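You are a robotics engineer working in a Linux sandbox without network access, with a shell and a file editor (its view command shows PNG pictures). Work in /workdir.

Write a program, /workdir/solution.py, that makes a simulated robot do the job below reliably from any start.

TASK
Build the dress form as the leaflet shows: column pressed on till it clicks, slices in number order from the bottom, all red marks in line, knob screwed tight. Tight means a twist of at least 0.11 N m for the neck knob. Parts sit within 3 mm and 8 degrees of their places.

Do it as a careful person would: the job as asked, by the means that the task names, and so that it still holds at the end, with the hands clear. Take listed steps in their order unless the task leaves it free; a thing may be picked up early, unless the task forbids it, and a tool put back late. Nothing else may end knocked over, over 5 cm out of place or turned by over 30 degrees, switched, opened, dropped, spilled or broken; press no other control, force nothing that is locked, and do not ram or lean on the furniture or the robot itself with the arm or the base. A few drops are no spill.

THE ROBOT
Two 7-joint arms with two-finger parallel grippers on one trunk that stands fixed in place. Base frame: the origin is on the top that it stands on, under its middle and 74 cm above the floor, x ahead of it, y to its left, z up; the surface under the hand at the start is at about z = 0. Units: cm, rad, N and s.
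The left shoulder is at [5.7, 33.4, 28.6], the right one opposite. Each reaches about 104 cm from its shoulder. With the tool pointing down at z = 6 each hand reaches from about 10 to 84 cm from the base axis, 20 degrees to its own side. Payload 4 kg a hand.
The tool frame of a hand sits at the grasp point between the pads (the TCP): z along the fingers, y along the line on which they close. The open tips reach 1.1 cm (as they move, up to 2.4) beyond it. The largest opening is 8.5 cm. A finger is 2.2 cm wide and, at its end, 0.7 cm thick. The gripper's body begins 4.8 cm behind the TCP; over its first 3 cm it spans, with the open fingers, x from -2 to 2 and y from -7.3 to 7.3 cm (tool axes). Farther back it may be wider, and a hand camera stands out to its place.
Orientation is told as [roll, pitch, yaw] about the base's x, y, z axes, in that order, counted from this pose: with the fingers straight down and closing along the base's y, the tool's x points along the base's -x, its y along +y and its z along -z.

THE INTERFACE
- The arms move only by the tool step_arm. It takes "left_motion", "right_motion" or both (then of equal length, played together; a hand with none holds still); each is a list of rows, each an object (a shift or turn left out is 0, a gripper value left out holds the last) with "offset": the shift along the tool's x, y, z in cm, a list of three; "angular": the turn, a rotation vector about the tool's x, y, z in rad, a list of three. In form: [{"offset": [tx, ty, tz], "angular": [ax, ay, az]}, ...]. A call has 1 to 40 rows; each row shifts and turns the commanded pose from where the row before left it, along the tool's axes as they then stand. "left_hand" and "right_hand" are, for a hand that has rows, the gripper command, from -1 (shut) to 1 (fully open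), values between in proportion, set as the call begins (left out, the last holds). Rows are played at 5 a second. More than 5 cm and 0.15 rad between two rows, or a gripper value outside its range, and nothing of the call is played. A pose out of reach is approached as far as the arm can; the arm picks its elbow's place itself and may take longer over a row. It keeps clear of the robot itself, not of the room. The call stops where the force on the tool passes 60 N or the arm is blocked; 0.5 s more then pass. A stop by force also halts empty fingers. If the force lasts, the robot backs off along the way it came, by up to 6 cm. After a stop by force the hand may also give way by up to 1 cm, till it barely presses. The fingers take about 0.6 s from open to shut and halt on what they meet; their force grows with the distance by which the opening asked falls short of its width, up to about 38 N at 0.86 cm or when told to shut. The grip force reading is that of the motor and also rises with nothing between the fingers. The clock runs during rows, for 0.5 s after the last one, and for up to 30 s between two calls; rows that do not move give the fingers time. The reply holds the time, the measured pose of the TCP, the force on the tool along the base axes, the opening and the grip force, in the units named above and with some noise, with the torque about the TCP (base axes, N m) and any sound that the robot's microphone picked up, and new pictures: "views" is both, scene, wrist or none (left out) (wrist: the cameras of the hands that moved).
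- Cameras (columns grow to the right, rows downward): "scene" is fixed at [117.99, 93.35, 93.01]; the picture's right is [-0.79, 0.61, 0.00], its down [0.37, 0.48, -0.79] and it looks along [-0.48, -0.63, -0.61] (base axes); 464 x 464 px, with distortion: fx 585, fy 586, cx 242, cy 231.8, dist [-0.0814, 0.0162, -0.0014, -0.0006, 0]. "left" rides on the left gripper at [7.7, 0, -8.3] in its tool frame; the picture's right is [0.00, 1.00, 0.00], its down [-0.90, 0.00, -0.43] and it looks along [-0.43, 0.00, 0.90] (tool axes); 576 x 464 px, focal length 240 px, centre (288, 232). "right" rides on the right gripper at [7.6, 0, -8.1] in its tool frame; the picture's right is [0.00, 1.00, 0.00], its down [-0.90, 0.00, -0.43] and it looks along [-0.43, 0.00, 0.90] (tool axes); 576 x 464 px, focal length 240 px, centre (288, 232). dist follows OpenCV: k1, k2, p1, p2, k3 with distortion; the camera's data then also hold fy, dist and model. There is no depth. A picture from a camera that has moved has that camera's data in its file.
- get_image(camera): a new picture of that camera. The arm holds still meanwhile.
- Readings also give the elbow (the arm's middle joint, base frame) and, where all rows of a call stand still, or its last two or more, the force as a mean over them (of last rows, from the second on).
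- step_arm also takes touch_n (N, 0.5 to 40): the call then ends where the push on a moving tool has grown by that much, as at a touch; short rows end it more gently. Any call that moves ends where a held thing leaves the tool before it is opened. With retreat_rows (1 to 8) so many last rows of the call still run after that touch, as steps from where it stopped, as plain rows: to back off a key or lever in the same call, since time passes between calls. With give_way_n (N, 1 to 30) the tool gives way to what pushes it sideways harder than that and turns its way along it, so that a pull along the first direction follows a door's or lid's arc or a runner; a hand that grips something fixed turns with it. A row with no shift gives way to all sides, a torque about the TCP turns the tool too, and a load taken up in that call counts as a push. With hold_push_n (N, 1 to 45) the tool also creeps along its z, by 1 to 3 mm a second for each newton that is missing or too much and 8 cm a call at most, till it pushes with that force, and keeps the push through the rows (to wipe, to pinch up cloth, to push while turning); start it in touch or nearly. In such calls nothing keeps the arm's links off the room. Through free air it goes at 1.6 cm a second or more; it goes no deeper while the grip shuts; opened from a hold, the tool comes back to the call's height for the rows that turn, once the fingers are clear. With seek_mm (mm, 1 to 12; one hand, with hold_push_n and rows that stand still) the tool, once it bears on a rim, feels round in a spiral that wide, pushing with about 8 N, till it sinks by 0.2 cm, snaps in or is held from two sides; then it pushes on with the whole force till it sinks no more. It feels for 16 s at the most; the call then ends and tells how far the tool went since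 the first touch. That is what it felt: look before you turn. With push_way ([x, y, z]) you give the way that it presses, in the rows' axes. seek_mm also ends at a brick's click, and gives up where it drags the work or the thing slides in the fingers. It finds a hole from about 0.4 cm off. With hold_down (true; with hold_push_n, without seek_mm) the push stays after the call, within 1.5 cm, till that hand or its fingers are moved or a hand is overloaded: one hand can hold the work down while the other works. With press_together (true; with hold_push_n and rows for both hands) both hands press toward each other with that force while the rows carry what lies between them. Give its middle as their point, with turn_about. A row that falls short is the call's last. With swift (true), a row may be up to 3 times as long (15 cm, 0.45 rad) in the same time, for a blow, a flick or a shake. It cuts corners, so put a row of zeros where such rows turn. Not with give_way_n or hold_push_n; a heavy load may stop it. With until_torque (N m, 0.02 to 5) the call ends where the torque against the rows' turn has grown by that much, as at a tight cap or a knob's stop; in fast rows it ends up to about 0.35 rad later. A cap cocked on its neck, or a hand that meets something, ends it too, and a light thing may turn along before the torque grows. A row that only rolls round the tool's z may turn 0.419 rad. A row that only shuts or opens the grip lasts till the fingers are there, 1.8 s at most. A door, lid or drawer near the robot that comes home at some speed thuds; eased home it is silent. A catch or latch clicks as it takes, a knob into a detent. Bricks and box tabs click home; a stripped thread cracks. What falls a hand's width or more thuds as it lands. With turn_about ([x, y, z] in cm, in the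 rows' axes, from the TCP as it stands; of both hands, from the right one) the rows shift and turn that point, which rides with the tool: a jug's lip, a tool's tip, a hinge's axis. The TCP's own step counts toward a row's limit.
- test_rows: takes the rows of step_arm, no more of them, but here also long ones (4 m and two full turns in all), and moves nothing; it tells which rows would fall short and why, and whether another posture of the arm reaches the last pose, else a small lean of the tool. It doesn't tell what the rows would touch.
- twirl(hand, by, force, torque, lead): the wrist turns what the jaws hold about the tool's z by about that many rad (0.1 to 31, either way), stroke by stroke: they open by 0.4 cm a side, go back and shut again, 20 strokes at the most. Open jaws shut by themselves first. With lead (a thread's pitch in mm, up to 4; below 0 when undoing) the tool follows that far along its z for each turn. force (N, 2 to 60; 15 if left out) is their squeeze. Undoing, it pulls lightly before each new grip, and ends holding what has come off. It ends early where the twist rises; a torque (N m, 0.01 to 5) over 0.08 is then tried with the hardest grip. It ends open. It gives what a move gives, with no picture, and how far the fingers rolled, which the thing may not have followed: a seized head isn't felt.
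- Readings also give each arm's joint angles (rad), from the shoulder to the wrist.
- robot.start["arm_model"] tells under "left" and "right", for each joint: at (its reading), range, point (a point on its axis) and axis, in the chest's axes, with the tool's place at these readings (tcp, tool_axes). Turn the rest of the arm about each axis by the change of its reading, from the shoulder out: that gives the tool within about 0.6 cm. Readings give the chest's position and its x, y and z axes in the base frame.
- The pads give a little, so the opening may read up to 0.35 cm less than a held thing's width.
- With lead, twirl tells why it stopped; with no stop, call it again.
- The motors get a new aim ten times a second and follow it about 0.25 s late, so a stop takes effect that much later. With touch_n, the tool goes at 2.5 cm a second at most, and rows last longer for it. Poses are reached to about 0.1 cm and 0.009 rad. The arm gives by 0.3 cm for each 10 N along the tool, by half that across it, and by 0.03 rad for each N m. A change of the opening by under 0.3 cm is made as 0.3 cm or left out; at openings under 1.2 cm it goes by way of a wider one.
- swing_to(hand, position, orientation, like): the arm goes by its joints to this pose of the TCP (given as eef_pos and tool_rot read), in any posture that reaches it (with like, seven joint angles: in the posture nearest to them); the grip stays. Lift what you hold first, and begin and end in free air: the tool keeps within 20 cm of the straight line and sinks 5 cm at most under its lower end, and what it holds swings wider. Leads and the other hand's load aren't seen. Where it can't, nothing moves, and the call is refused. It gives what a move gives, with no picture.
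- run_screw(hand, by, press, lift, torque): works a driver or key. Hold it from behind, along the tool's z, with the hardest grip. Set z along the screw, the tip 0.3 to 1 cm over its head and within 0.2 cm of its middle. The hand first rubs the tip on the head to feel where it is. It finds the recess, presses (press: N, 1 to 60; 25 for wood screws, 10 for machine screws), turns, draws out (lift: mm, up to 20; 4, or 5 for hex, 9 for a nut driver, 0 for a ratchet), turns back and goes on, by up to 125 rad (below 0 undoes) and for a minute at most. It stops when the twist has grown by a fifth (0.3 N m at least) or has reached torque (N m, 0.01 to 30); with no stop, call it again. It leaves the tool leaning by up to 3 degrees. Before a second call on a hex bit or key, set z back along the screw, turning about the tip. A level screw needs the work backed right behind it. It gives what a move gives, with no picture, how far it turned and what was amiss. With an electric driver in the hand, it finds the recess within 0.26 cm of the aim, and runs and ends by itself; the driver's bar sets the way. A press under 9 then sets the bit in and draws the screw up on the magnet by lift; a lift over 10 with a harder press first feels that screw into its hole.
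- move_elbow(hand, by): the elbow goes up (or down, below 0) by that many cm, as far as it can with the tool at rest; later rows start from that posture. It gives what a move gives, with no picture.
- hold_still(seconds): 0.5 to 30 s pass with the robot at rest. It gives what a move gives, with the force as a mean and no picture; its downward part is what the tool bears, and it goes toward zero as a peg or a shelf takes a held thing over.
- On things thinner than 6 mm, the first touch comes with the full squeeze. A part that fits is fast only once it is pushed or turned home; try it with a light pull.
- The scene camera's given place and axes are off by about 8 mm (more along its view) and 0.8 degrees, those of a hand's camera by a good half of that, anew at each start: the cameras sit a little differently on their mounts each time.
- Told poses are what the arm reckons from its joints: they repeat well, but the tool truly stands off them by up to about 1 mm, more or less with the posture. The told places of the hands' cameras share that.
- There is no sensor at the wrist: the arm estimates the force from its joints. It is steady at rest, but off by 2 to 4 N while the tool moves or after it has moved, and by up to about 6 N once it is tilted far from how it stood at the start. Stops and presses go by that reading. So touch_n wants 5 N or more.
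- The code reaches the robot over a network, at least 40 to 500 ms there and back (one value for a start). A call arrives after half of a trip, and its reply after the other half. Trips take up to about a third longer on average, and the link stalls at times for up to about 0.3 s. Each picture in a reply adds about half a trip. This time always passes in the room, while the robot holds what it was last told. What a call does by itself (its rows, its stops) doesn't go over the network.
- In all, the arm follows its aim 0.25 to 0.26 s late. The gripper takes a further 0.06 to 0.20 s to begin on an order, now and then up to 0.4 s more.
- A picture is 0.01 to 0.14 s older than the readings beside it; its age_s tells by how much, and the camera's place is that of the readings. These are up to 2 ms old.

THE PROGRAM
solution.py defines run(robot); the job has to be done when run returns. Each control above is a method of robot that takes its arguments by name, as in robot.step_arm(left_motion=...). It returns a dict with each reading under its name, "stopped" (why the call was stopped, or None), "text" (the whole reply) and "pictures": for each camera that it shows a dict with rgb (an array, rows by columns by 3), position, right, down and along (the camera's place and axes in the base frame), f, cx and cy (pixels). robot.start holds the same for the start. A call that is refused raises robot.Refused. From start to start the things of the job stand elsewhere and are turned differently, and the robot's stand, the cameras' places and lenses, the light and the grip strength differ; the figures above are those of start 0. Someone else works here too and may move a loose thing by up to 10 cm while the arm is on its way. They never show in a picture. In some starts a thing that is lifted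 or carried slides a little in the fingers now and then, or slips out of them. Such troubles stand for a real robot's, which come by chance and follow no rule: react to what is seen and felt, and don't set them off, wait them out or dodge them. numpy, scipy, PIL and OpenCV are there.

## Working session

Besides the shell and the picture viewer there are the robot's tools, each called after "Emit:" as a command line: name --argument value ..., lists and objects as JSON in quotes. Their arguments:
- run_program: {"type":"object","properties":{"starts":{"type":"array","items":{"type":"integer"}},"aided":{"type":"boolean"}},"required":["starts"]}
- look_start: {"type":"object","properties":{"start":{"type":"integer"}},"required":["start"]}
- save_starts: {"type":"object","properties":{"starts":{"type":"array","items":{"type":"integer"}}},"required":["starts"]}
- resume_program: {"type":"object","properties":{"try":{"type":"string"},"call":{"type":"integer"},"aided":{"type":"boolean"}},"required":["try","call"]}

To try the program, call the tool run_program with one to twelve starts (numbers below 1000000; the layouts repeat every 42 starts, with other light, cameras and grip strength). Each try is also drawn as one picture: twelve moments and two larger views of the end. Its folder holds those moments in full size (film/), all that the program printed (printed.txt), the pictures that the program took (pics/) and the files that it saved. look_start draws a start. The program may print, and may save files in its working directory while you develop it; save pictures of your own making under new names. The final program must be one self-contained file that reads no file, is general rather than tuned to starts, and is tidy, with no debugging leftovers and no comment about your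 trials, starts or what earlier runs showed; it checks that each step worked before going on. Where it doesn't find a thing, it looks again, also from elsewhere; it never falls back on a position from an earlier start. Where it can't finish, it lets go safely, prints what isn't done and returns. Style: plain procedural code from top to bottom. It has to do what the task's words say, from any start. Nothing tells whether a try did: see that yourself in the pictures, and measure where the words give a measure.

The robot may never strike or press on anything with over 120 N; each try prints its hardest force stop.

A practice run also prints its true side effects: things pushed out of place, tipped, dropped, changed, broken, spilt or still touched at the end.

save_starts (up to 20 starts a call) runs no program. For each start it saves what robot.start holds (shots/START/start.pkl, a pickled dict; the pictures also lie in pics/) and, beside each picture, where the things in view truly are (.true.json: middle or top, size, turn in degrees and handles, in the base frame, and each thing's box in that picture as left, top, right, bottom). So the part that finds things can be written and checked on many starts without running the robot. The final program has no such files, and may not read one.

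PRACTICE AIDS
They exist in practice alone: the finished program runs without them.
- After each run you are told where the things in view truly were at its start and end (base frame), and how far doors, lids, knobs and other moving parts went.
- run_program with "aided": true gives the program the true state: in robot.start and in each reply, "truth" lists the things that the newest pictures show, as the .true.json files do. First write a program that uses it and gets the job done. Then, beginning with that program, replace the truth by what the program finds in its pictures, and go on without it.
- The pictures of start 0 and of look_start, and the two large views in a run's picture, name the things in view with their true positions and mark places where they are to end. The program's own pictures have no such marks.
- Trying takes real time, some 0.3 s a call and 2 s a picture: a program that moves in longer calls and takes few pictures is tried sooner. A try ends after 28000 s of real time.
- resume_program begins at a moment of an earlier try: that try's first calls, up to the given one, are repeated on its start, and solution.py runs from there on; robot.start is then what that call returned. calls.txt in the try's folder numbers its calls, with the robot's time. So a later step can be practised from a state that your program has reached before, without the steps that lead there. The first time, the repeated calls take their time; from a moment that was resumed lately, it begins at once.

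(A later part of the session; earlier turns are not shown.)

```bash
cd /workdir/dev; cat p2_arm.py
```

```text
# ---------------------------------------------------------------- the arms and the room around them

def set_up(robot):
    state.clear()
    state.update(robot=robot, reply=robot.start, arm={}, fixtures={}, heard="", failed=[],
                 bracing=None, braces={hand: None for hand in HANDS},
                 parts={name: {"pose": None, "score": 0.0, "built": False} for name in ORDER},
                 mount={hand: np.eye(4) for hand in HANDS}, load={hand: None for hand in HANDS},
                 opening={hand: FULL_OPENING for hand in HANDS},
                 aim={hand: None for hand in HANDS})
    state["views"], state["trail"] = [], []  #D
    chest = np.array(robot.start["chest position"])
    for hand in HANDS:
        model = robot.start["arm_model"][hand]
        axes = unit(np.array(model["axis"]))
        state["arm"][hand] = {
            "at": np.array(model["at"]), "range": np.array(model["range"]), "axes": axes,
            "cross": np.cross(np.eye(3)[None], axes[:, None]), "points": np.array(model["point"]) + chest,
            "tool": pose(np.array(model["tcp"]) + chest, np.array(model["tool_axes"]).T)}
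        base = state["arm"][hand]["points"][0]
        state["fixtures"][hand + " base"] = block(shift(base[0], base[1], 0), 4.8, 4.8, 0, 20, 4.8)
    state["fixtures"].update(table=block(np.eye(4), 300, 300, -20, 0, 0),
                             mast=block(shift(z=10) @ turn(y=-0.35), *disc(3.5, -10, 80)))


def tool(hand):
    reply = state["reply"]
    axes = Rotation.from_euler("xyz", reply[hand + "_tool_rot"]).as_matrix() @ DOWNWARD
    return pose(reply[hand + "_eef_pos"], axes)


def joints(hand):
    return np.array(state["reply"][hand + "_joint angles"], float)


def width_of(hand):
    return state["reply"][hand + "_grip_width"]


def holds(hand):
    return state["load"][hand] is not None


def other(hand):
    return HANDS[hand == "left"]


def chain(hand, angles):
    """For each row of joint angles: the tool's pose and each joint's place and axis."""
    arm, count = state["arm"][hand], len(angles)
    axes, place = np.tile(np.eye(3), (count, 1, 1)), np.zeros((count, 3))
    points, spins = np.empty((count, 7, 3)), np.empty((count, 7, 3))
    for k in range(7):
        points[:, k], spins[:, k] = axes @ arm["points"][k] + place, axes @ arm["axes"][k]
        by, cross = (angles[:, k] - arm["at"][k])[:, None, None], arm["cross"][k]
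        axes = axes @ (np.eye(3) + np.sin(by) * cross + (1 - np.cos(by)) * (cross @ cross))
        place = points[:, k] - axes @ arm["points"][k]
    frames = np.tile(np.eye(4), (count, 1, 1))
    frames[:, :3, :3], frames[:, :3, 3] = axes, place
    return frames @ arm["tool"], points, spins


def follow(hand, angles, goals, steps):
    """Joint angles that bring the tool to the goals by the least change, and the misses in cm."""
    for step in range(steps + 1):
        frames, points, spins = chain(hand, angles)
        error = np.hstack([(goals[:, :3, 3] - frames[:, :3, 3]) / 40,
                           rotation_vector(goals[:, :3, :3] @ frames[:, :3, :3].transpose(0, 2, 1))])
        size = np.linalg.norm(error, axis=1, keepdims=True)
        if step == steps:
            return angles, 40 * size[:, 0]
        slope = np.concatenate([np.cross(spins, frames[:, None, :3, 3] - points) / 40, spins], axis=2)
        normal = slope.transpose(0, 2, 1) @ slope + 4e-4 * np.eye(6)
        pull = error * np.minimum(1, 0.5 / (size + 1e-9))
        angles = angles + (slope @ np.linalg.solve(normal, pull[..., None]))[..., 0]
        angles[:, 3] = np.clip(angles[:, 3], 0.15, 2.8)


def posture(hand, goals, swivel=None):
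    """Joint angles for tool poses, with the elbow up or swivelled aside, and the misses in cm."""
    angles = np.zeros((len(goals), 7))
    (stretched,), (points,), (spins,) = chain(hand, angles[:1])
    upper, fore, grasp = np.diff(np.r_[points[[1, 3, 5], 2], stretched[2, 3]])
    wrist = goals[:, :3, 3] - grasp * goals[:, :3, 2] - points[1]
    span = np.linalg.norm(wrist, axis=1)
    angles[:, 0] = np.arctan2(wrist[:, 1], wrist[:, 0]) * spins[0, 2]
    angles[:, 3] = np.arccos(np.clip((span ** 2 - upper ** 2 - fore ** 2) / (2 * upper * fore), -0.9, 0.98))
    angles[:, 1] = np.arccos(wrist[:, 2] / span) - np.arctan2(fore * np.sin(angles[:, 3]), upper + fore * np.cos(angles[:, 3]))
    frames, _, spins = chain(hand, angles)
    axes = np.stack([np.cross(spins[:, 5], spins[:, 4]), spins[:, 5], spins[:, 4]], axis=2)
    left = axes.transpose(0, 2, 1) @ goals[:, :3, :3] @ frames[:, :3, :3].transpose(0, 2, 1) @ axes
    angles[:, 4], angles[:, 6] = np.arctan2(left[:, 1, 2], left[:, 0, 2]), np.arctan2(left[:, 2, 1], -left[:, 2, 0])
    angles[:, 5] = np.arccos(np.clip(left[:, 2, 2], -1, 1))
    angles, miss = follow(hand, angles, goals, 3)
    for _ in range(0 if swivel is None else 6):
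        angles[:, 2] += swivel / 6
        angles, miss = follow(hand, angles, goals, 2)
    return wrap(angles), miss


def joint_room(hand, angles):
    """How far postures are from the joints' ends, a stretched elbow and a straight wrist."""
    low, high = state["arm"][hand]["range"].T.copy()
    low[3], low[5] = 0.25, 0.2
    return np.minimum(angles - low, high - angles).min(axis=1)


def block(frame, half_x, half_y, bottom, top, rounding):
    """An obstacle: an upright prism with rounded corners."""
    return (inverse(frame @ shift(z=(bottom + top) / 2)),
            np.array([half_x - rounding, half_y - rounding, (top - bottom) / 2]), rounding)


def block_distance(obstacle, points):
    back, half, rounding = obstacle
    beyond = np.abs(carry(back, points)) - half
    side = (np.hypot(np.maximum(beyond[..., 0], 0), np.maximum(beyond[..., 1], 0))
            + np.minimum(np.maximum(beyond[..., 0], beyond[..., 1]), 0) - rounding)
    return (np.hypot(np.maximum(side, 0), np.maximum(beyond[..., 2], 0))
            + np.minimum(np.maximum(side, beyond[..., 2]), 0))


def tip_reach(opening):
    """How far the fingertips stand beyond the TCP at this opening."""
    return min(2.42, 5.72 * math.sqrt(1 - ((opening / 2 - 0.5) / 5.72) ** 2) - 3.22)


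def hand_spheres(opening):
    """Spheres (x, y, z, radius in the tool frame) round the fingers, the gripper and its camera."""
    tip, half = tip_reach(opening), opening / 2
    spheres = [(0, 0, -8, 3.0), (7.9, 0, -9.9, 2.6), (5, 0, -11.5, 1.5), (-4.3, 0, -10.3, 2.8)]
    spheres += [(0, 0, z, 4.7) for z in (-13, -17, -21, -25, -29)]
    spheres += [(5.5, y, -15.4, 2.9) for y in (-3, 0, 3)]
    for side in (-1, 1):
        spheres += [(0, side * 2.2, -8.3, 2.6), (0, side * 5.6, -8.2, 2.2)]
        spheres += [(0, side * (half + out), tip - 5.4, 1.9) for out in (0.2, 1.8)]
        for x in (-1.05, 0, 1.05):
            spheres += [(x, side * (half + out), tip - 0.03, 0.03) for out in (0, 0.7)]
            spheres += [(x * 0.7, side * (half + 0.7), tip - back, 0.7) for back in (1.2, 2.2, 3.2)]
    return np.array(spheres)


def arm_spheres(hand, angles, spheres, tools=None):
    """Middles and radii of spheres round the whole arm: first the links, then those on the tool."""
    frames, points, _ = chain(hand, angles)
    frames = frames if tools is None else tools
    share = np.linspace(0, 1, 6)[None, :, None]
    links = [points[:, a, None] * (1 - share) + points[:, b, None] * share for a, b in ((1, 3), (3, 5))]
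    on_tool = spheres[:, :3] @ frames[:, :3, :3].transpose(0, 2, 1) + frames[:, None, :3, 3]
    return np.concatenate(links + [on_tool], axis=1), np.r_[np.full(12, 5.5), spheres[:, 3]]


def obstacles(skip=()):
    found = [value for name, value in state["fixtures"].items() if name not in skip]
    for name, part in state["parts"].items():
        if name not in skip and part["pose"] is not None:
            found += [block(part["pose"], *size) for size in SHAPES[name]["blocks"]]
    return found


def berth():
    """The room round the stack that the bulky parts of an arm keep out of."""
    top = state["parts"][last_built()]["pose"][2, 3] + SHAPES[last_built()]["height"]
    return block(state["axis"], 6.0, 4.5, 3.8, top - state["axis"][2, 3] + 1, 4.0)


def clearance(hand, angles, spheres, skip=(), other_angles=None, tools=None):
    """The least distance in cm between the arm and anything else, for each posture."""
    middles, radii = arm_spheres(hand, angles, spheres, tools)
    least = np.full(len(angles), 9.0)
    for obstacle in obstacles(skip):
        near = block_distance(obstacle, middles[:, 12:].mean(axis=1)) < 32
        if near.any():
            gaps = block_distance(obstacle, middles[near, 6:]) - radii[6:]
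            least[near] = np.minimum(least[near], gaps.min(axis=1))
    least = np.minimum(least, (block_distance(state["fixtures"]["leaflet"], middles[:, 2:12]) - 5.5).min(axis=1))
    if state["parts"]["column"]["built"] and last_built() not in skip:
        least = np.minimum(least, (block_distance(berth(), middles[:, radii > 1.8]) - radii[radii > 1.8]).min(axis=1))
    shoulder = np.linalg.norm(middles[:, 12:] - middles[:, :1], axis=2) - radii[12:] - 7
    if other_angles is None:
        other_angles = joints(other(hand))
    theirs, their_radii = arm_spheres(other(hand), other_angles[None], hand_spheres(3.5))
    big, their_big = (radii > 1.8) | bool(state["bracing"]), their_radii > 1.8
    between = (np.linalg.norm(middles[:, big, None] - theirs[0, their_big], axis=3)
               - radii[big, None] - their_radii[their_big] - 1.0)
    return np.minimum(least, np.minimum(shoulder.min(axis=1), between.min(axis=(1, 2))))


# ---------------------------------------------------------------- moving

JOINT_STEP = 0.17


def blend(start, end, share):
    """The pose that lies this share of the straight way from start to end."""
    by = rotation_vector(start[:3, :3].T @ end[:3, :3]) * share
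    return pose(start[:3, 3] + (end[:3, 3] - start[:3, 3]) * share, start[:3, :3] @ turn(*by)[:3, :3])


def row_between(before, after):
    step = inverse(before) @ after
    return {"offset": step[:3, 3].round(6).tolist(), "angular": rotation_vector(step[:3, :3]).round(7).tolist()}


def rows_through(hand, frames, stride, twist):
    """Rows that take the tool straight through these poses.

    They are short enough for each joint to keep up, and halt at each sharp corner after a long leg.
    """
    start, angles, rows, last_leg = aim(hand), joints(hand)[None], [], np.zeros(3)
    for frame in frames:
        leg, (distance, angle) = (frame - start)[:3, 3], apart(start, frame)
        if np.linalg.norm(last_leg) > 6 and unit(leg) @ unit(last_leg) < 0.8:
            rows += still(1)
        shares = np.linspace(0, 1, 1 + max(1, math.ceil(max(distance / stride, angle / twist))))
        for first, last in zip(shares, shares[1:]):
            before, (angles, _) = angles, follow(hand, angles, blend(start, frame, last)[None], 2)
            count = np.clip(math.ceil(np.abs(angles - before).max() / JOINT_STEP), 1, 5)
            stages = [blend(start, frame, share) for share in np.linspace(first, last, count + 1)]
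            rows += list(map(row_between, stages, stages[1:]))
        start, last_leg = frame, leg
    return rows


def still(count):
    return [{"offset": [0.0, 0.0, 0.0]} for _ in range(count)]


def aim(hand):
    """The pose that the hand was last told, or its measured pose where that isn't known."""
    told, now = state["aim"][hand], tool(hand)
    if told is None:
        return now
    distance, angle = apart(told, now)
    return told if distance < 0.25 and angle < 0.02 else now


def command(side, control, **arguments):
    """Calls a control for one hand and notes the readings, the sounds and a part that has left the fingers.

    Tells whether the call ran to its end.
    """
    state["aim"][side] = None
    try:
        reply = state["reply"] = getattr(state["robot"], control)(**arguments)
    except state["robot"].Refused as refusal:  #D
        trace("REFUSED", control, refusal)  #D
        return False  #D
    except state["robot"].Refused:
        return False
    state["trail"].append((side, control, arguments, {k: v for k, v in reply.items() if k != "pictures"}, {n: dict(p) for n, p in state["parts"].items()}, dict(state["load"]), dict(state["mount"]), state.get("mat"), state.get("axis"), state.get("tone"), (len(state["views"]), dict(state["fixtures"]))))  #D
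    state["heard"] += reply["text"].partition("heard:")[2]
    if "heard:" in reply["text"]: trace("   heard", reply["text"].partition("heard:")[2].splitlines()[0])  #D
    if "left the tool" in reply["text"]:
        trace("   left the tool", said(), width_of(side))  #D
        state["reply"] = state["robot"].hold_still(seconds=1)
    lost = [hand for hand in HANDS if holds(hand) and width_of(hand) < 0.3]
    for hand in lost:
        name, in_hand = state["load"][hand]
        frame, seat = tool(hand) @ in_hand, seat_of(name)
        trace("   LOST", name, show(frame), said())  #D
        height = seat[2, 3] + 0.4 if np.linalg.norm((frame - seat)[:2, 3]) < 2.5 else MAT_TOP
        state["parts"][name].update(pose=raised(frame, height - frame[2, 3]), score=0.0)
        state["load"][hand] = None
    return not (lost or reply["stopped"])


def move(hand, frames, opening=None, stride=4.9, twist=0.148, rest=0, **options):
    """Moves the tool straight through these poses. Tells whether it went all the way."""
    rows, start = rows_through(hand, frames, stride, twist) + still(rest), aim(hand)
    if opening is not None:
        state["opening"][hand] = opening
        options[hand + "_hand"] = float(np.clip(2 * opening / FULL_OPENING - 1, -1, 1))
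    goal = frames[-1] if frames else start
    for first in range(0, len(rows), 40):
        if not command(hand, "step_arm", **{hand + "_motion": rows[first:first + 40]}, **options):
            if "touch_n" not in options and "until_torque" not in options: trace("   stopped", said()[:300])  #D
            return False
    if "hold_push_n" not in options:
        at_rest_in_air = rest and apart(start, goal)[0] > 2
        state["aim"][hand] = blend(goal, tool(hand), 0.5) if at_rest_in_air else goal
    return True


def yaw_and_lean(frame):
    lean = lean_to(-frame[:3, 2])
    return heading(turn(*-lean) @ frame @ pose(axes=DOWNWARD)), lean


def arcs(hand, goal):
    """Ways up, over and down to the goal at several heights, with either way of turning."""
    (yaw, lean), (end_yaw, end_lean) = yaw_and_lean(tool(hand)), yaw_and_lean(goal)
    here, there = tool(hand)[:3, 3], goal[:3, 3]
    short = wrap(end_yaw - yaw)
    aside = unit(np.cross(UP, there - here))
    low, ways = max(here[2], there[2]), []
    share = np.r_[np.zeros(5), np.linspace(0, 1, 25), np.ones(5)]
    leans = Rotation.from_rotvec(lean + np.outer(share, end_lean - lean)).as_matrix()
    for by in (short, short - math.copysign(2 * math.pi, short)):
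        axes = leans @ Rotation.from_rotvec(np.outer(yaw + by * share, UP)).as_matrix() @ DOWNWARD
        for heights in [(here[2], there[2])] + [(max(low, z),) * 2 for z in (low, low + 5, low + 11, 33, 38)]:
            for bow in (0, -12, 12, -24, 24):
                first, last = np.r_[here[:2], heights[0]], np.r_[there[:2], heights[1]]
                over = np.linspace(first, last, 25) + bow * np.outer(np.sin(np.linspace(0, math.pi, 25)), aside)
                places = np.vstack([np.linspace(here, first, 6)[:-1], over, np.linspace(last, there, 6)[1:]])
                frames = np.tile(np.eye(4), (len(places), 1, 1))
                frames[:, :3, :3], frames[:, :3, 3] = axes, places
                length = np.linalg.norm(np.diff(places, axis=0), axis=1).sum()
                ways.append((length + 20 * abs(by), frames))
    return np.array([frames for _, frames in sorted(ways, key=lambda way: way[0])])


def sweeps(hand, goal):
    """Ways to the goal on which the joints turn evenly: the arm draws in or up, swings round and reaches out."""
    shoulder, ways = state["arm"][hand]["points"][0], []
    tucks = posture(hand, np.array([tool_at((shoulder[0] + reach, shoulder[1], height), 0) for reach, height
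                                    in ((60, 33), (48, 38), (48, 22), (36, 30), (72, 18))]))[0]
    for rise in (2, 6, 12):
        ends = np.array([tool(hand), raised(tool(hand), rise), raised(goal, rise), goal])
        first, last = follow(hand, joints(hand)[None], ends[1:2], 4)[0][0], posture(hand, ends[2:3])[0][0]
        for tuck, depth, lead in [(tucks[0], 0, 0.3)] + list(product(tucks, (0.5, 1), (0, 0.3))):
            corners = np.array([first + (last - first) * share for share in (0, lead, 1 - lead, 1)])
            corners[1:3, 1:6] += depth * (tuck[1:6] - corners[1:3, 1:6])
            track = np.vstack([np.linspace(a, b, 15)[1:] for a, b in zip(corners, corners[1:])])
            frames = np.r_[np.linspace(*ends[:2], 4), chain(hand, track[:-1])[0], np.linspace(*ends[2:], 4)]
            ways.append((np.linalg.norm(np.diff(frames[:, :3, 3], axis=0), axis=1).sum(), frames))
    return np.array([frames for _, frames in sorted(ways, key=lambda way: way[0])])


def play(hand, angles, ways):
    """The joint angles along each way as the arm would follow it, and whether it can."""
    now, good, track = np.tile(angles, (len(ways), 1)), np.ones(len(ways), bool), []
    for k in range(ways.shape[1]):
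        before = now
        now, miss = follow(hand, now, ways[:, k], 2)
        good &= (miss < 0.7) & (np.abs(now - before).max(axis=1) < 0.6)
        good &= joint_room(hand, now) > min(0.03, joint_room(hand, angles[None])[0] - 0.02)
        track.append(now)
    return np.stack(track, axis=1), good


def carried_spheres(hand, opening=None):
    """Spheres round the hand and what it holds."""
    if not holds(hand):
        return hand_spheres(state["opening"][hand] if opening is None else opening)
    name, in_hand = state["load"][hand]
    skin = carry(in_hand, SHAPES[name]["skin"])
    return np.vstack([hand_spheres(width_of(hand)), np.c_[skin, np.zeros(len(skin))]])


def is_clear(hand, frames, spheres, skip=()):
    """Whether the arm can pass through these poses from its present posture without meeting anything."""
    (track,), (good,) = play(hand, joints(hand), np.array([frames]))
    gap = clearance(hand, track, spheres, skip, tools=np.array(frames)).min()  #D
    if not (good and gap > -0.3): trace("   NOT CLEAR", hand, good, gap, joints(hand))  #D
    return good and clearance(hand, track, spheres, skip, tools=np.array(frames)).min() > -0.3


def route(hand, goal, opening=None):
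    """A clear way to the goal, or None."""
    spheres, narrow = carried_spheres(hand, opening), None
    for family in (arcs, sweeps):
        ways = family(hand, goal)
        tracks, good = play(hand, joints(hand), ways)
        good &= joint_room(hand, tracks[:, -1]) > 0.04
        for way, track in zip(ways[good], tracks[good]):
            gaps = clearance(hand, track, spheres, tools=way)
            from_start = np.linalg.norm(track - track[0], axis=1)
            to_end = np.linalg.norm(track - track[-1], axis=1)
            needed = np.minimum(1.5, np.minimum(gaps[0] + 3 * from_start, gaps[-1] + 3 * to_end) - 0.3)
            if gaps[-1] > 0 and (gaps >= needed).all():
                if family is sweeps: trace("   sweep", hand, joints(hand), track[-1], gaps.min())  #D
                return way
            if narrow is None and gaps[-1] > 0 and (gaps >= np.minimum(needed, min(0.7, gaps[0] - 0.1))).all():
                narrow = way
    return narrow


def thinned(way):
    """The fewest poses of a way that still describe it within a few millimetres."""
    kept, first = [], 0
    for last in range(2, len(way)):
        sizes = [apart(way[first], way[k]) for k in range(first + 1, last + 1)]
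        spans = [distance + 20 * angle for distance, angle in sizes]
        misses = [apart(blend(way[first], way[last], span / (spans[-1] + 1e-9)), way[first + 1 + k])
                  for k, span in enumerate(spans)]
        if sizes[-1][1] > 1.5 or any(distance > 0.3 or angle > 0.02 for distance, angle in misses):
            first = last - 1
            kept.append(way[first])
    return kept + [way[-1]]


def swing(hand, goal, swivel=None):
    """Takes the arm by its joints to the goal, where that way is well clear. Tells whether it did."""
    angles, miss = posture(hand, goal[None], swivel)
    gaps = clearance(hand, np.linspace(joints(hand), angles[0], 40), carried_spheres(hand))
    if miss[0] > 0.15 or joint_room(hand, angles)[0] < 0.05 or gaps.min() < np.clip(min(gaps[0], gaps[-1]) - 0.3, 1, 3):
        return False
    orientation = Rotation.from_matrix(goal[:3, :3] @ DOWNWARD).as_euler("xyz")
    return command(hand, "swing_to", hand=hand, position=goal[:3, 3].tolist(), orientation=orientation.tolist(),
                   like=angles[0].tolist())


def glide(hand, goal, opening=None, rest=0):
    """Brings the tool to the goal along a clear way. Tells whether it got there."""
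    way = route(hand, goal, opening)
    if way is None or not move(hand, thinned(way), opening, rest=rest):
        return False
    distance, angle = apart(tool(hand), goal)
    if not (distance < 1.0 and angle < 0.05): trace("glide missed", hand, distance, angle, joints(hand), said()[:300])  #D
    if abs(joints(hand)[2]) > 0.6:
        before = joints(hand)  #D
        command(hand, "move_elbow", hand=hand, by=25)
        trace("   elbow", hand, before[2], joints(hand)[2], apart(tool(hand), goal))  #D
    return distance < 1.0 and angle < 0.05


def stopovers(hand, goal):
    """A few poses in open air by which the hand may get to the goal, the handiest first."""
    places, yaw = np.array(list(product((30, 45, 60), (-30, -10, 10, 30), (14, 32)))), yaw_and_lean(tool(hand))[0]
    frames = np.array([tool_at(place, yaw + by) for by in (0, -1.5, 1.5) for place in places])
    there, on = (np.linalg.norm(frames[:, :3, 3] - end[:3, 3], axis=1) for end in (tool(hand), goal))
    costs = (ease(hand, frames, carried_spheres(hand), least=2) + 5 * effort(hand, frames)
             + 0.05 * there + 0.03 * on + 9 * (there < 8))
    return [frames[k] for k in np.argsort(costs)[:6] if np.isfinite(costs[k])]


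def travel(hand, goal, opening=None, rest=0):
    """Like glide, but where that fails it tries again from a stopover, then by a swing to above the goal."""
    loaded = holds(hand)
    arrived = glide(hand, goal, opening, rest)
    if not arrived: trace("no glide", hand, joints(hand), goal[:3, 3].round(1), yaw_and_lean(goal), ease(hand, goal[None], carried_spheres(hand, opening), least=-0.1))  #D
    for height in (22, 34) if np.isfinite(ease(hand, goal[None], carried_spheres(hand, opening), least=-0.1)[0]) else ():
        if not arrived and holds(hand) == loaded and any(glide(hand, spot) for spot in stopovers(hand, goal)):
            trace("   stopover", tool(hand)[:3, 3])  #D
            arrived = (glide(hand, goal, opening, rest)
                       or swing(hand, raised(goal, max(0, height - goal[2, 3]))) and glide(hand, goal, opening, rest))
    return arrived and holds(hand) == loaded


def parking(hand):
    side = 1 if hand == "left" else -1
    return [tool_at((47, side * 54, 34), side * yaw) for yaw in (2.4, 1.6, 3.2, 0.8, 4.0, 0.0, 4.8)]


def parked_joints(hand):
    return posture(hand, np.array(parking(hand)[:1]))[0][0]


def is_parked(hand):
    return apart(tool(hand), parking(hand)[0])[0] < 3


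def park(hand):
    """Takes a hand out of the other one's way."""
    if not is_parked(hand):
        spots = sorted(parking(hand), key=lambda spot: apart(spot, tool(hand))[1])
        if not any(glide(hand, spot) for spot in spots[:3]):
            travel(hand, parking(hand)[0])
        if abs(joints(hand)[2]) > 0.4:
            swing(hand, tool(hand))


def take_turn(hand):
    """Clears the stage for this hand."""
    if not state["bracing"]:
        park(other(hand))


def effort(hand, goals):
    """A small cost for the turn to each goal and for a change of hands."""
    angles = np.linalg.norm(rotation_vector(tool(hand)[:3, :3].T @ goals[:, :3, :3]), axis=1)
    return 0.08 * angles + 0.6 * is_parked(hand)


def ease(hand, goals, spheres, skip=(), least=0.0):
    """A cost for each tool pose: low where the arm reaches it freely, infinite where it doesn't."""
    angles, miss = posture(hand, goals)
    room = joint_room(hand, angles)
    cost = np.full(len(goals), np.inf)
    good = (miss < 0.15) & (room > 0.06)
    if good.any():
        theirs = joints(other(hand)) if state["bracing"] else parked_joints(other(hand))
        gaps = clearance(hand, angles[good], spheres, skip, theirs, goals[good])
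        cost[good] = np.where(gaps > least, 4 * np.maximum(0, 0.35 - room[good]) + 2 * np.maximum(0, 0.3 - gaps), np.inf)
    return cost


def trace(*a):  #D
    print("%6.1f" % state["reply"]["t"], *[np.round(x, 2) if isinstance(x, (float, np.ndarray)) else x for x in a], flush=True)  #D


def show(frame):  #D
    return "[%.2f %.2f %.2f yaw %.1f tilt %.1f]" % (*frame[:3, 3], math.degrees(heading(frame)), math.degrees(tilt(frame)))  #D


def said():  #D
    return " / ".join(line for line in state["reply"]["text"].splitlines() if not line.startswith(("left_", "right_", "chest", "t:", "left joints", "right joints")))  #D
```

```bash
cd /workdir/dev; cat p3_see.py p4_find.py
```

```text
# ---------------------------------------------------------------- pictures and fitting shapes to them

CAMERA_PLACE = (7.68, 0.0, -8.3)
TRIALS = np.random.default_rng(1).normal(size=(1500, 6))


def make_view(picture, hand=None):
    """A picture with its camera's told pose, its colours as lightness and two hues, and the hand in it."""
    rgb = cv2.GaussianBlur(picture["rgb"].astype(np.float32), (0, 0), 0.6)
    red, green, blue = rgb.transpose(2, 0, 1)
    hues = [cv2.GaussianBlur(hue, (0, 0), 0.7) for hue in (1.5 * (red - green), green - blue)]
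    axes = Rotation.from_matrix(np.c_[picture["right"], picture["down"], picture["along"]]).as_matrix()
    view = {"picture": picture, "hand": hand, "told": pose(picture["position"], axes), "rgb": rgb,
            "colour": np.dstack([rgb.mean(axis=2)] + hues), "free": np.ones(rgb.shape[:2], np.uint8),
            "glow": cv2.GaussianBlur(rgb.mean(axis=2), (0, 0), 3) + 15}
    if hand:
        view["tool"], view["opening"] = tool(hand), width_of(hand)
        view["free"] = free_of_hand(view)
    return view


def camera(view):
    return view["told"] @ state["mount"][view["hand"]] if view["hand"] else view["told"]


def to_pixels(view, seen):
    """Pixels of points given in the camera's frame."""
    picture, depth = view["picture"], np.maximum(seen[..., 2], 0.5)
    x, y = seen[..., 0] / depth, seen[..., 1] / depth
    if "dist" in picture:
        k1, k2, p1, p2, k3 = picture["dist"]
        r2 = np.minimum(x * x + y * y, 2.5)
        gain = 1 + r2 * (k1 + r2 * (k2 + r2 * k3))
        x, y = x * gain + 2 * p1 * x * y + p2 * (r2 + 2 * x * x), y * gain + p1 * (r2 + 2 * y * y) + 2 * p2 * x * y
    return np.stack([picture["f"] * x + picture["cx"] - 0.5,
                     picture.get("fy", picture["f"]) * y + picture["cy"] - 0.5], axis=-1)


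def project(view, points):
    return to_pixels(view, carry(inverse(camera(view)), points))


def sample(image, pixels, border=cv2.BORDER_REPLICATE):
    grid = pixels.reshape(len(pixels), -1, 2).astype(np.float32)
    values = cv2.remap(image, grid, None, cv2.INTER_LINEAR, borderMode=border)
    return values.reshape(pixels.shape[:-1] + image.shape[2:])


def is_free(view, pixels):
    return sample(view["free"], pixels, cv2.BORDER_CONSTANT) > 0


def free_of_hand(view):
    """A mask of the pixels in which the camera's own gripper doesn't show."""
    tip, half = tip_reach(view["opening"]), view["opening"] / 2
    boxes = [((-2.2, 2.2), (-8, 8), (-8.0, -5.3))]
    for side in (-1, 1):
        boxes += [((-1.2, 1.2), (side * (half + 0.05), side * (half + 1.5)), (tip - 4, tip + 0.1)),
                  ((-2.0, 2.0), (side * (half - 0.2), side * (half + 3.3)), (tip - 6.5, tip - 3.7))]
    free = np.zeros(view["rgb"].shape[:2], np.uint8)
    free[3:-3, 3:-3] = 1
    for box in boxes:
        corners = np.array(np.meshgrid(*box)).reshape(3, -1).T
        pixels = project(view, carry(view["tool"], corners)).astype(np.int32)
        cv2.fillConvexPoly(free, cv2.convexHull(pixels), 0)
    return free


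def visible_edges(view, name, frame):
    """The shape's outline and creases as this camera sees them: points, normals in the picture, weights."""
    edges = SHAPES[name]["edges"]
    sight = unit(carry(inverse(frame), camera(view)[:3, 3]) - edges[:, :3])
    first, second = np.sum(edges[:, 6:9] * sight, axis=1), np.sum(edges[:, 9:12] * sight, axis=1)
    crease = np.sum(edges[:, 6:9] * edges[:, 9:12], axis=1) < 0.6
    chosen = (first * second < 0) | (crease & (first > 0) & (second > 0))
    edges, sight = edges[chosen], sight[chosen]
    rays = edges[:, None, :3] + sight[:, None] * np.array([0.15, 0.35, 0.6, 1, 1.5, 2.2, 3])[:, None]
    hidden = np.zeros(len(edges), bool)
    for size in SHAPES[name].get("cores", ()):
        hidden |= (block_distance(block(np.eye(4), *size), rays) < 0).any(axis=1)
    pixels = project(view, carry(frame, edges[:, :3]))
    along = project(view, carry(frame, edges[:, :3] + 0.02 * edges[:, 3:6])) - pixels
    shown = ~hidden & is_free(view, pixels)
    return edges[shown, :3], unit(along[shown])[:, ::-1] * (1, -1), edges[shown, 12]


def edge_profiles(view, pixels, normals, reach):
    """The change of colour at half-pixel steps along each normal, and the brightness there."""
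    steps = np.arange(-math.ceil(2 * reach) - 1, math.ceil(2 * reach) + 2) / 2
    line = pixels[:, None] + steps[:, None] * normals[:, None]
    aside = normals[:, None, ::-1] * (1, -1)
    colours = sum(sample(view["colour"], line + by * aside) for by in (-1, 0, 1)) / 3
    change = np.linalg.norm(colours[:, 2:] - colours[:, :-2], axis=2)
    return steps[1:-1], change, sample(view["glow"], line[:, 1:-1])


def nudged(frame, by):
    return frame @ pose(by[:3], Rotation.from_rotvec(by[3:]).as_matrix())


def slopes(view, frame, points, normals):
    """How the edges move along their normals with the part's pose and with the camera's."""
    back = inverse(camera(view)) @ frame
    seen = carry(back, points)
    pixels = to_pixels(view, seen)
    push = np.stack([np.sum((to_pixels(view, seen + 0.01 * axis) - pixels) * normals, axis=1)
                     for axis in np.eye(3)], axis=1) / 0.01
    local = push @ back[:3, :3]
    return pixels, np.c_[local, np.cross(points, local)], -np.c_[push, np.cross(seen, push)]


def nearest_edges(view, pixels, normals, reach):
    """The offset of the likeliest edge along each normal, and how clear it is."""
    steps, change, glow = edge_profiles(view, pixels, normals, reach + 0.5)
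    before, middle, after = change[:, :-2], change[:, 1:-1], change[:, 2:]
    strength = np.where((middle >= before) & (middle > after), middle / glow[:, 1:-1], 0)
    worth = strength / (strength + 0.08)
    best = np.argmax(worth * np.exp(-(steps[1:-1] / reach) ** 2), axis=1)
    each = np.arange(len(best))
    low, peak, high = before[each, best], middle[each, best], after[each, best]
    offsets = steps[1:-1][best] + 0.25 * np.clip((high - low) / (2 * peak - low - high + 1e-9), -1, 1)
    return offsets, np.clip((strength[each, best] - 0.015) / 0.04, 0, 1)


def pixels_per_cm(view, frame):
    return view["picture"]["f"] / max(3.0, carry(inverse(camera(view)), frame[:3, 3])[2])


def scatter(name, frame, sizes, axes=np.eye(3)):
    """How a pose may be off, as a matrix: by these shifts along the axes and turns about the part's middle."""
    local = frame[:3, :3].T @ axes
    spread = linalg.block_diag(local, local) * sizes
    spread[:3] += np.cross((0, 0, SHAPES[name]["height"] / 2), spread[3:].T).T
    return spread


def rough_fit(name, frame, views, spread):
    """The best of many poses scattered about this one."""
    trials = np.r_[np.zeros((1, 6)), TRIALS @ spread.T]
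    score = np.zeros(len(trials))
    for view in views:
        points, normals, weights = visible_edges(view, name, frame)
        if len(points) < 10:
            continue
        pixels, slope, _ = slopes(view, frame, points, normals)
        moves = trials @ slope.T
        steps, change, glow = edge_profiles(view, pixels, normals, min(30, 2.5 * moves.std() + 2))
        worth = ndimage.gaussian_filter1d(change / (change + 0.1 * glow), 1 + moves.std() / 3, axis=1)
        index = np.clip(np.rint((moves - steps[0]) * 2), 0, len(steps) - 1).astype(int)
        score += worth[np.arange(len(points)), index] @ np.sqrt(weights) / np.sqrt(weights).sum()
    return nudged(frame, trials[np.argmax(score * (1 - 0.01 * np.r_[0, np.sum(TRIALS ** 2, axis=1)]))])


def adjust(items, views, reaches, mounts=False):
    """Fits the poses of items (name, pose, spread) to the edges in the views, if asked the cameras' mounts too."""
    frames = [frame for _, frame, _ in items]
    first_mount, first_view = 6 * len(items), 6 * len(items) + 12
    cameras = np.r_[np.tile(np.repeat([0.5, 0.012] if mounts else [1e-6, 1e-6], 3), 2),
                    np.full(3 * len(views), 0.04 if len(views) > 1 else 1e-6)]
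    prior = linalg.block_diag(*[np.linalg.inv(spread @ spread.T) for _, _, spread in items], np.diag(cameras ** -2.0))
    total = np.zeros(len(prior))
    for reach in reaches:
        groups = []
        for v, view in enumerate(views):
            sway = total[first_view + 3 * v:first_view + 3 * v + 3]
            swayed = dict(view, told=view["told"] @ shift(*sway))
            for k, (name, _, _) in enumerate(items):
                points, normals, weights = visible_edges(swayed, name, frames[k])
                if len(points) < 10:
                    continue
                pixels, by_part, by_camera = slopes(swayed, frames[k], points, normals)
                window = max(1.5, reach * pixels_per_cm(view, frames[k]))
                offsets, clear = nearest_edges(view, pixels, normals, window)
                columns = np.r_[6 * k + np.arange(6), first_mount + 6 * HANDS.index(view["hand"]) + np.arange(6),
                                first_view + 3 * v + np.arange(3)]
                groups.append((columns, np.c_[by_part, by_camera, by_camera[:, :3]], offsets, weights * clear, window))
        step = np.zeros(len(prior))
        for narrowing in (1.0, 0.6, 0.35):
            normal, pull = prior.copy(), -prior @ total
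            for columns, slope, offsets, weights, window in groups:
                misses = (offsets - slope @ step[columns]) / max(0.5, window * narrowing)
                weighted = slope.T * (weights / (1 + misses ** 2) ** 2)
                normal[np.ix_(columns, columns)] += weighted @ slope
                pull[columns] += weighted @ offsets
            step = np.linalg.solve(normal, pull)
        total += step
        frames = [nudged(frame, step[6 * k:6 * k + 6]) for k, frame in enumerate(frames)]
        if mounts:
            for h, hand in enumerate(HANDS):
                state["mount"][hand] = nudged(state["mount"][hand], step[first_mount + 6 * h:][:6])
    return frames


def agreement(name, frame, views):
    """The share of the shape's visible edges that the pictures show where they should be."""
    met, expected = 0.0, 1e-9
    for view in views:
        points, normals, weights = visible_edges(view, name, frame)
        if len(points) >= 10:
            offsets, clear = nearest_edges(view, project(view, carry(frame, points)), normals, 2.0)
            met += np.sum(weights * clear * np.exp(-(offsets / 0.9) ** 2))
            expected += weights.sum()
    return met / expected


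def fit(name, frame, views, sizes, axes=np.eye(3)):
    """The pose near this one at which the shape suits the views best."""
    spread = scatter(name, frame, sizes, axes)
    frame = rough_fit(name, frame, views, spread)
    if max(sizes[:3]) > 0.25:
        frame = rough_fit(name, frame, views, spread / 3)
    return adjust([(name, frame, spread)], views, (0.2, 0.12, 0.08, 0.05))[0]


# ---------------------------------------------------------------- taking pictures

def photograph(source):
    picture = state["robot"].get_image(camera=source)["pictures"][source]
    view = make_view(picture, source if source in HANDS else None)
    state["views"].append({k: view[k] for k in ("picture", "hand", "tool", "opening") if k in view})  #D
    return view


def viewpoints(target, distance, leans):
    """Tool poses whose camera has the target at this distance, clear of the fingers; their leans and yaws."""
    frames, angles = [], []
    for lean in leans:
        for side in np.arange(8 if lean else 1) * math.pi / 4:
            for yaw in np.arange(12) * math.pi / 6:
                sight = shift(*target) @ turn(lean * math.cos(side), lean * math.sin(side)) @ tool_at((0, 0, 0), yaw)
                frames.append(sight @ shift(z=-distance) @ turn(y=0.14) @ inverse(shift(*CAMERA_PLACE)))
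                angles.append((lean, yaw))
    return np.array(frames), np.array(angles)


def behind_stack(frames, target):
    """For each tool pose, whether the stack stands between its camera and the target."""
    if not state["parts"]["column"]["built"] or target[2] > 4:
        return np.zeros(len(frames), bool)
    top = state["parts"][last_built()]["pose"][:3, 3]
    sight = np.linspace(target, (frames @ shift(*CAMERA_PLACE))[:, :3, 3], 15)
    return ((np.linalg.norm(sight[..., :2] - top[:2], axis=2) < 6) & (sight[..., 2] < top[2] + 2)).any(axis=0)


def look_at(target, distance, hands=HANDS, yaw=None, period=2 * math.pi, leans=(0, 0.2, 0.4, 0.6, 0.8)):
    """A view of the target from the hand that gets there best, or None."""
    frames, angles = viewpoints(target, distance, leans)
    options = []
    for hand in hands:
        if not holds(hand):
            cost = ease(hand, frames, hand_spheres(FULL_OPENING) + (0, 0, 0, 1.0)) + 3 * angles[:, 0]
            cost += effort(hand, frames) + 3 * behind_stack(frames, target)
            if yaw is not None:
                cost += 1.5 * np.abs((angles[:, 1] - yaw + period / 2) % period - period / 2)
            options += [(cost[k], hand, k) for k in np.argsort(cost)[:8] if np.isfinite(cost[k])]
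    for _, hand, k in sorted(options)[:6]:
        take_turn(hand)
        if travel(hand, frames[k], FULL_OPENING, rest=2):
            return photograph(hand)
    return None


# ---------------------------------------------------------------- finding the mat and the leaflet

LEAFLET_HALF, LEAFLET_LEAN = (21.0, 14.85), 0.42


def plan_grid(frame, half_x, half_y, step, height):
    x, y = np.meshgrid(np.arange(-half_x, half_x + step / 2, step), np.arange(-half_y, half_y + step / 2, step),
                       indexing="ij")
    return carry(frame, np.dstack([x, y, np.full_like(x, height)]))


def greenness(rgb):
    red, green, blue = np.moveaxis(np.log(rgb + 8), -1, 0)
    return np.clip(np.minimum(green - red, green - blue + 0.25), -0.1, 0.3)


def find_mat(views, about, span, yaws, step):
    """The pose of the mat, x pointing away from the robot, and how much greener it is than its surroundings."""
    best, belt = (-1, None), 3
    greens = [greenness(view["rgb"]) for view in views]
    inner, outer = ([int(round(2 * (half + more) / step)) | 1 for half in MAT_HALF] for more in (0, belt))
    for yaw in yaws:
        frame = about @ turn(z=yaw)
        grid = plan_grid(frame, MAT_HALF[0] + span + belt, MAT_HALF[1] + span + belt, step, MAT_TOP)
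        green, seen = np.zeros(grid.shape[:2], np.float32), np.full(grid.shape[:2], 1e-3, np.float32)
        for view, values in zip(views, greens):
            pixels = project(view, grid)
            free = is_free(view, pixels)
            green, seen = green + free * sample(values, pixels), seen + free
        inside, whole = (ndimage.uniform_filter(green / seen, size, mode="constant") for size in (inner, outer))
        score = (inside - whole) / (1 - np.prod(inner) / np.prod(outer))
        k = np.unravel_index(np.argmax(score), score.shape)
        if score[k] > best[0]:
            best = (score[k], level((*grid[k][:2], 0), heading(frame)))
    score, mat = best
    return mat if mat[:2, 0] @ mat[:2, 3] > 0 else mat @ turn(z=math.pi), score


def note_mat(mat, top):
    """Notes the mat as an obstacle, and with it the heap of cloth that lies behind its left end."""
    state["mat"], cloth = mat, mat @ shift(-28.5, 48)
    state["fixtures"].update(mat=block(mat, *MAT_HALF, 0, top, 0), hem=block(cloth, *disc(10, 0, 4)),
                             cloth=block(cloth, *disc(7, 0, 11)))


def leaflet_at(x, yaw):
    """A pose of the leaflet: its origin in the middle of its lower edge, x out of its face, z up the sheet."""
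    return state["mat"] @ shift(x) @ turn(z=yaw) @ turn(y=-LEAFLET_LEAN)


def note_leaflet(frame, half_width):
    """Notes the leaflet and its stand as an obstacle."""
    state["fixtures"]["leaflet"] = block(frame @ shift(-9), 10, half_width, -1, 2 * LEAFLET_HALF[1] + 1.5, 0)


def find_leaflet(views):
    """Notes the leaflet where a sheet's outline best parts white paper from other things, if it does so clearly."""
    stands = np.array([leaflet_at(x, yaw) for x, yaw in product(np.arange(-27, -14, 0.7), np.arange(-0.24, 0.25, 0.03))])
    frames = (stands[:, None] @ np.array([shift(y=y) for y in np.arange(-24, 24, 0.7)])).reshape(-1, 4, 4)
    rings = [np.c_[np.zeros(40), rectangle(*np.add(LEAFLET_HALF, more), 10) + (0, LEAFLET_HALF[1])] for more in (-0.6, 0.6)]
    score = np.zeros(len(frames))
    for view in views:
        inner, outer = (project(view, ring @ frames[:, :3, :3].transpose(0, 2, 1) + frames[:, None, :3, 3]) for ring in rings)
        whiteness = (np.log(view["rgb"] + 8) @ (-1, 0.5, 1)).astype(np.float32)
        contrast = np.clip(sample(whiteness, inner) - sample(whiteness, outer), -0.15, 0.15)
        score += np.sum(contrast * is_free(view, inner) * is_free(view, outer), axis=1)
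    trace("leaflet", score.max(), (inverse(state["mat"]) @ frames[np.argmax(score)])[:2, [1, 3]])  #D
    if score.max() > 4:
        note_leaflet(frames[np.argmax(score)], LEAFLET_HALF[0] + 1.5)
```

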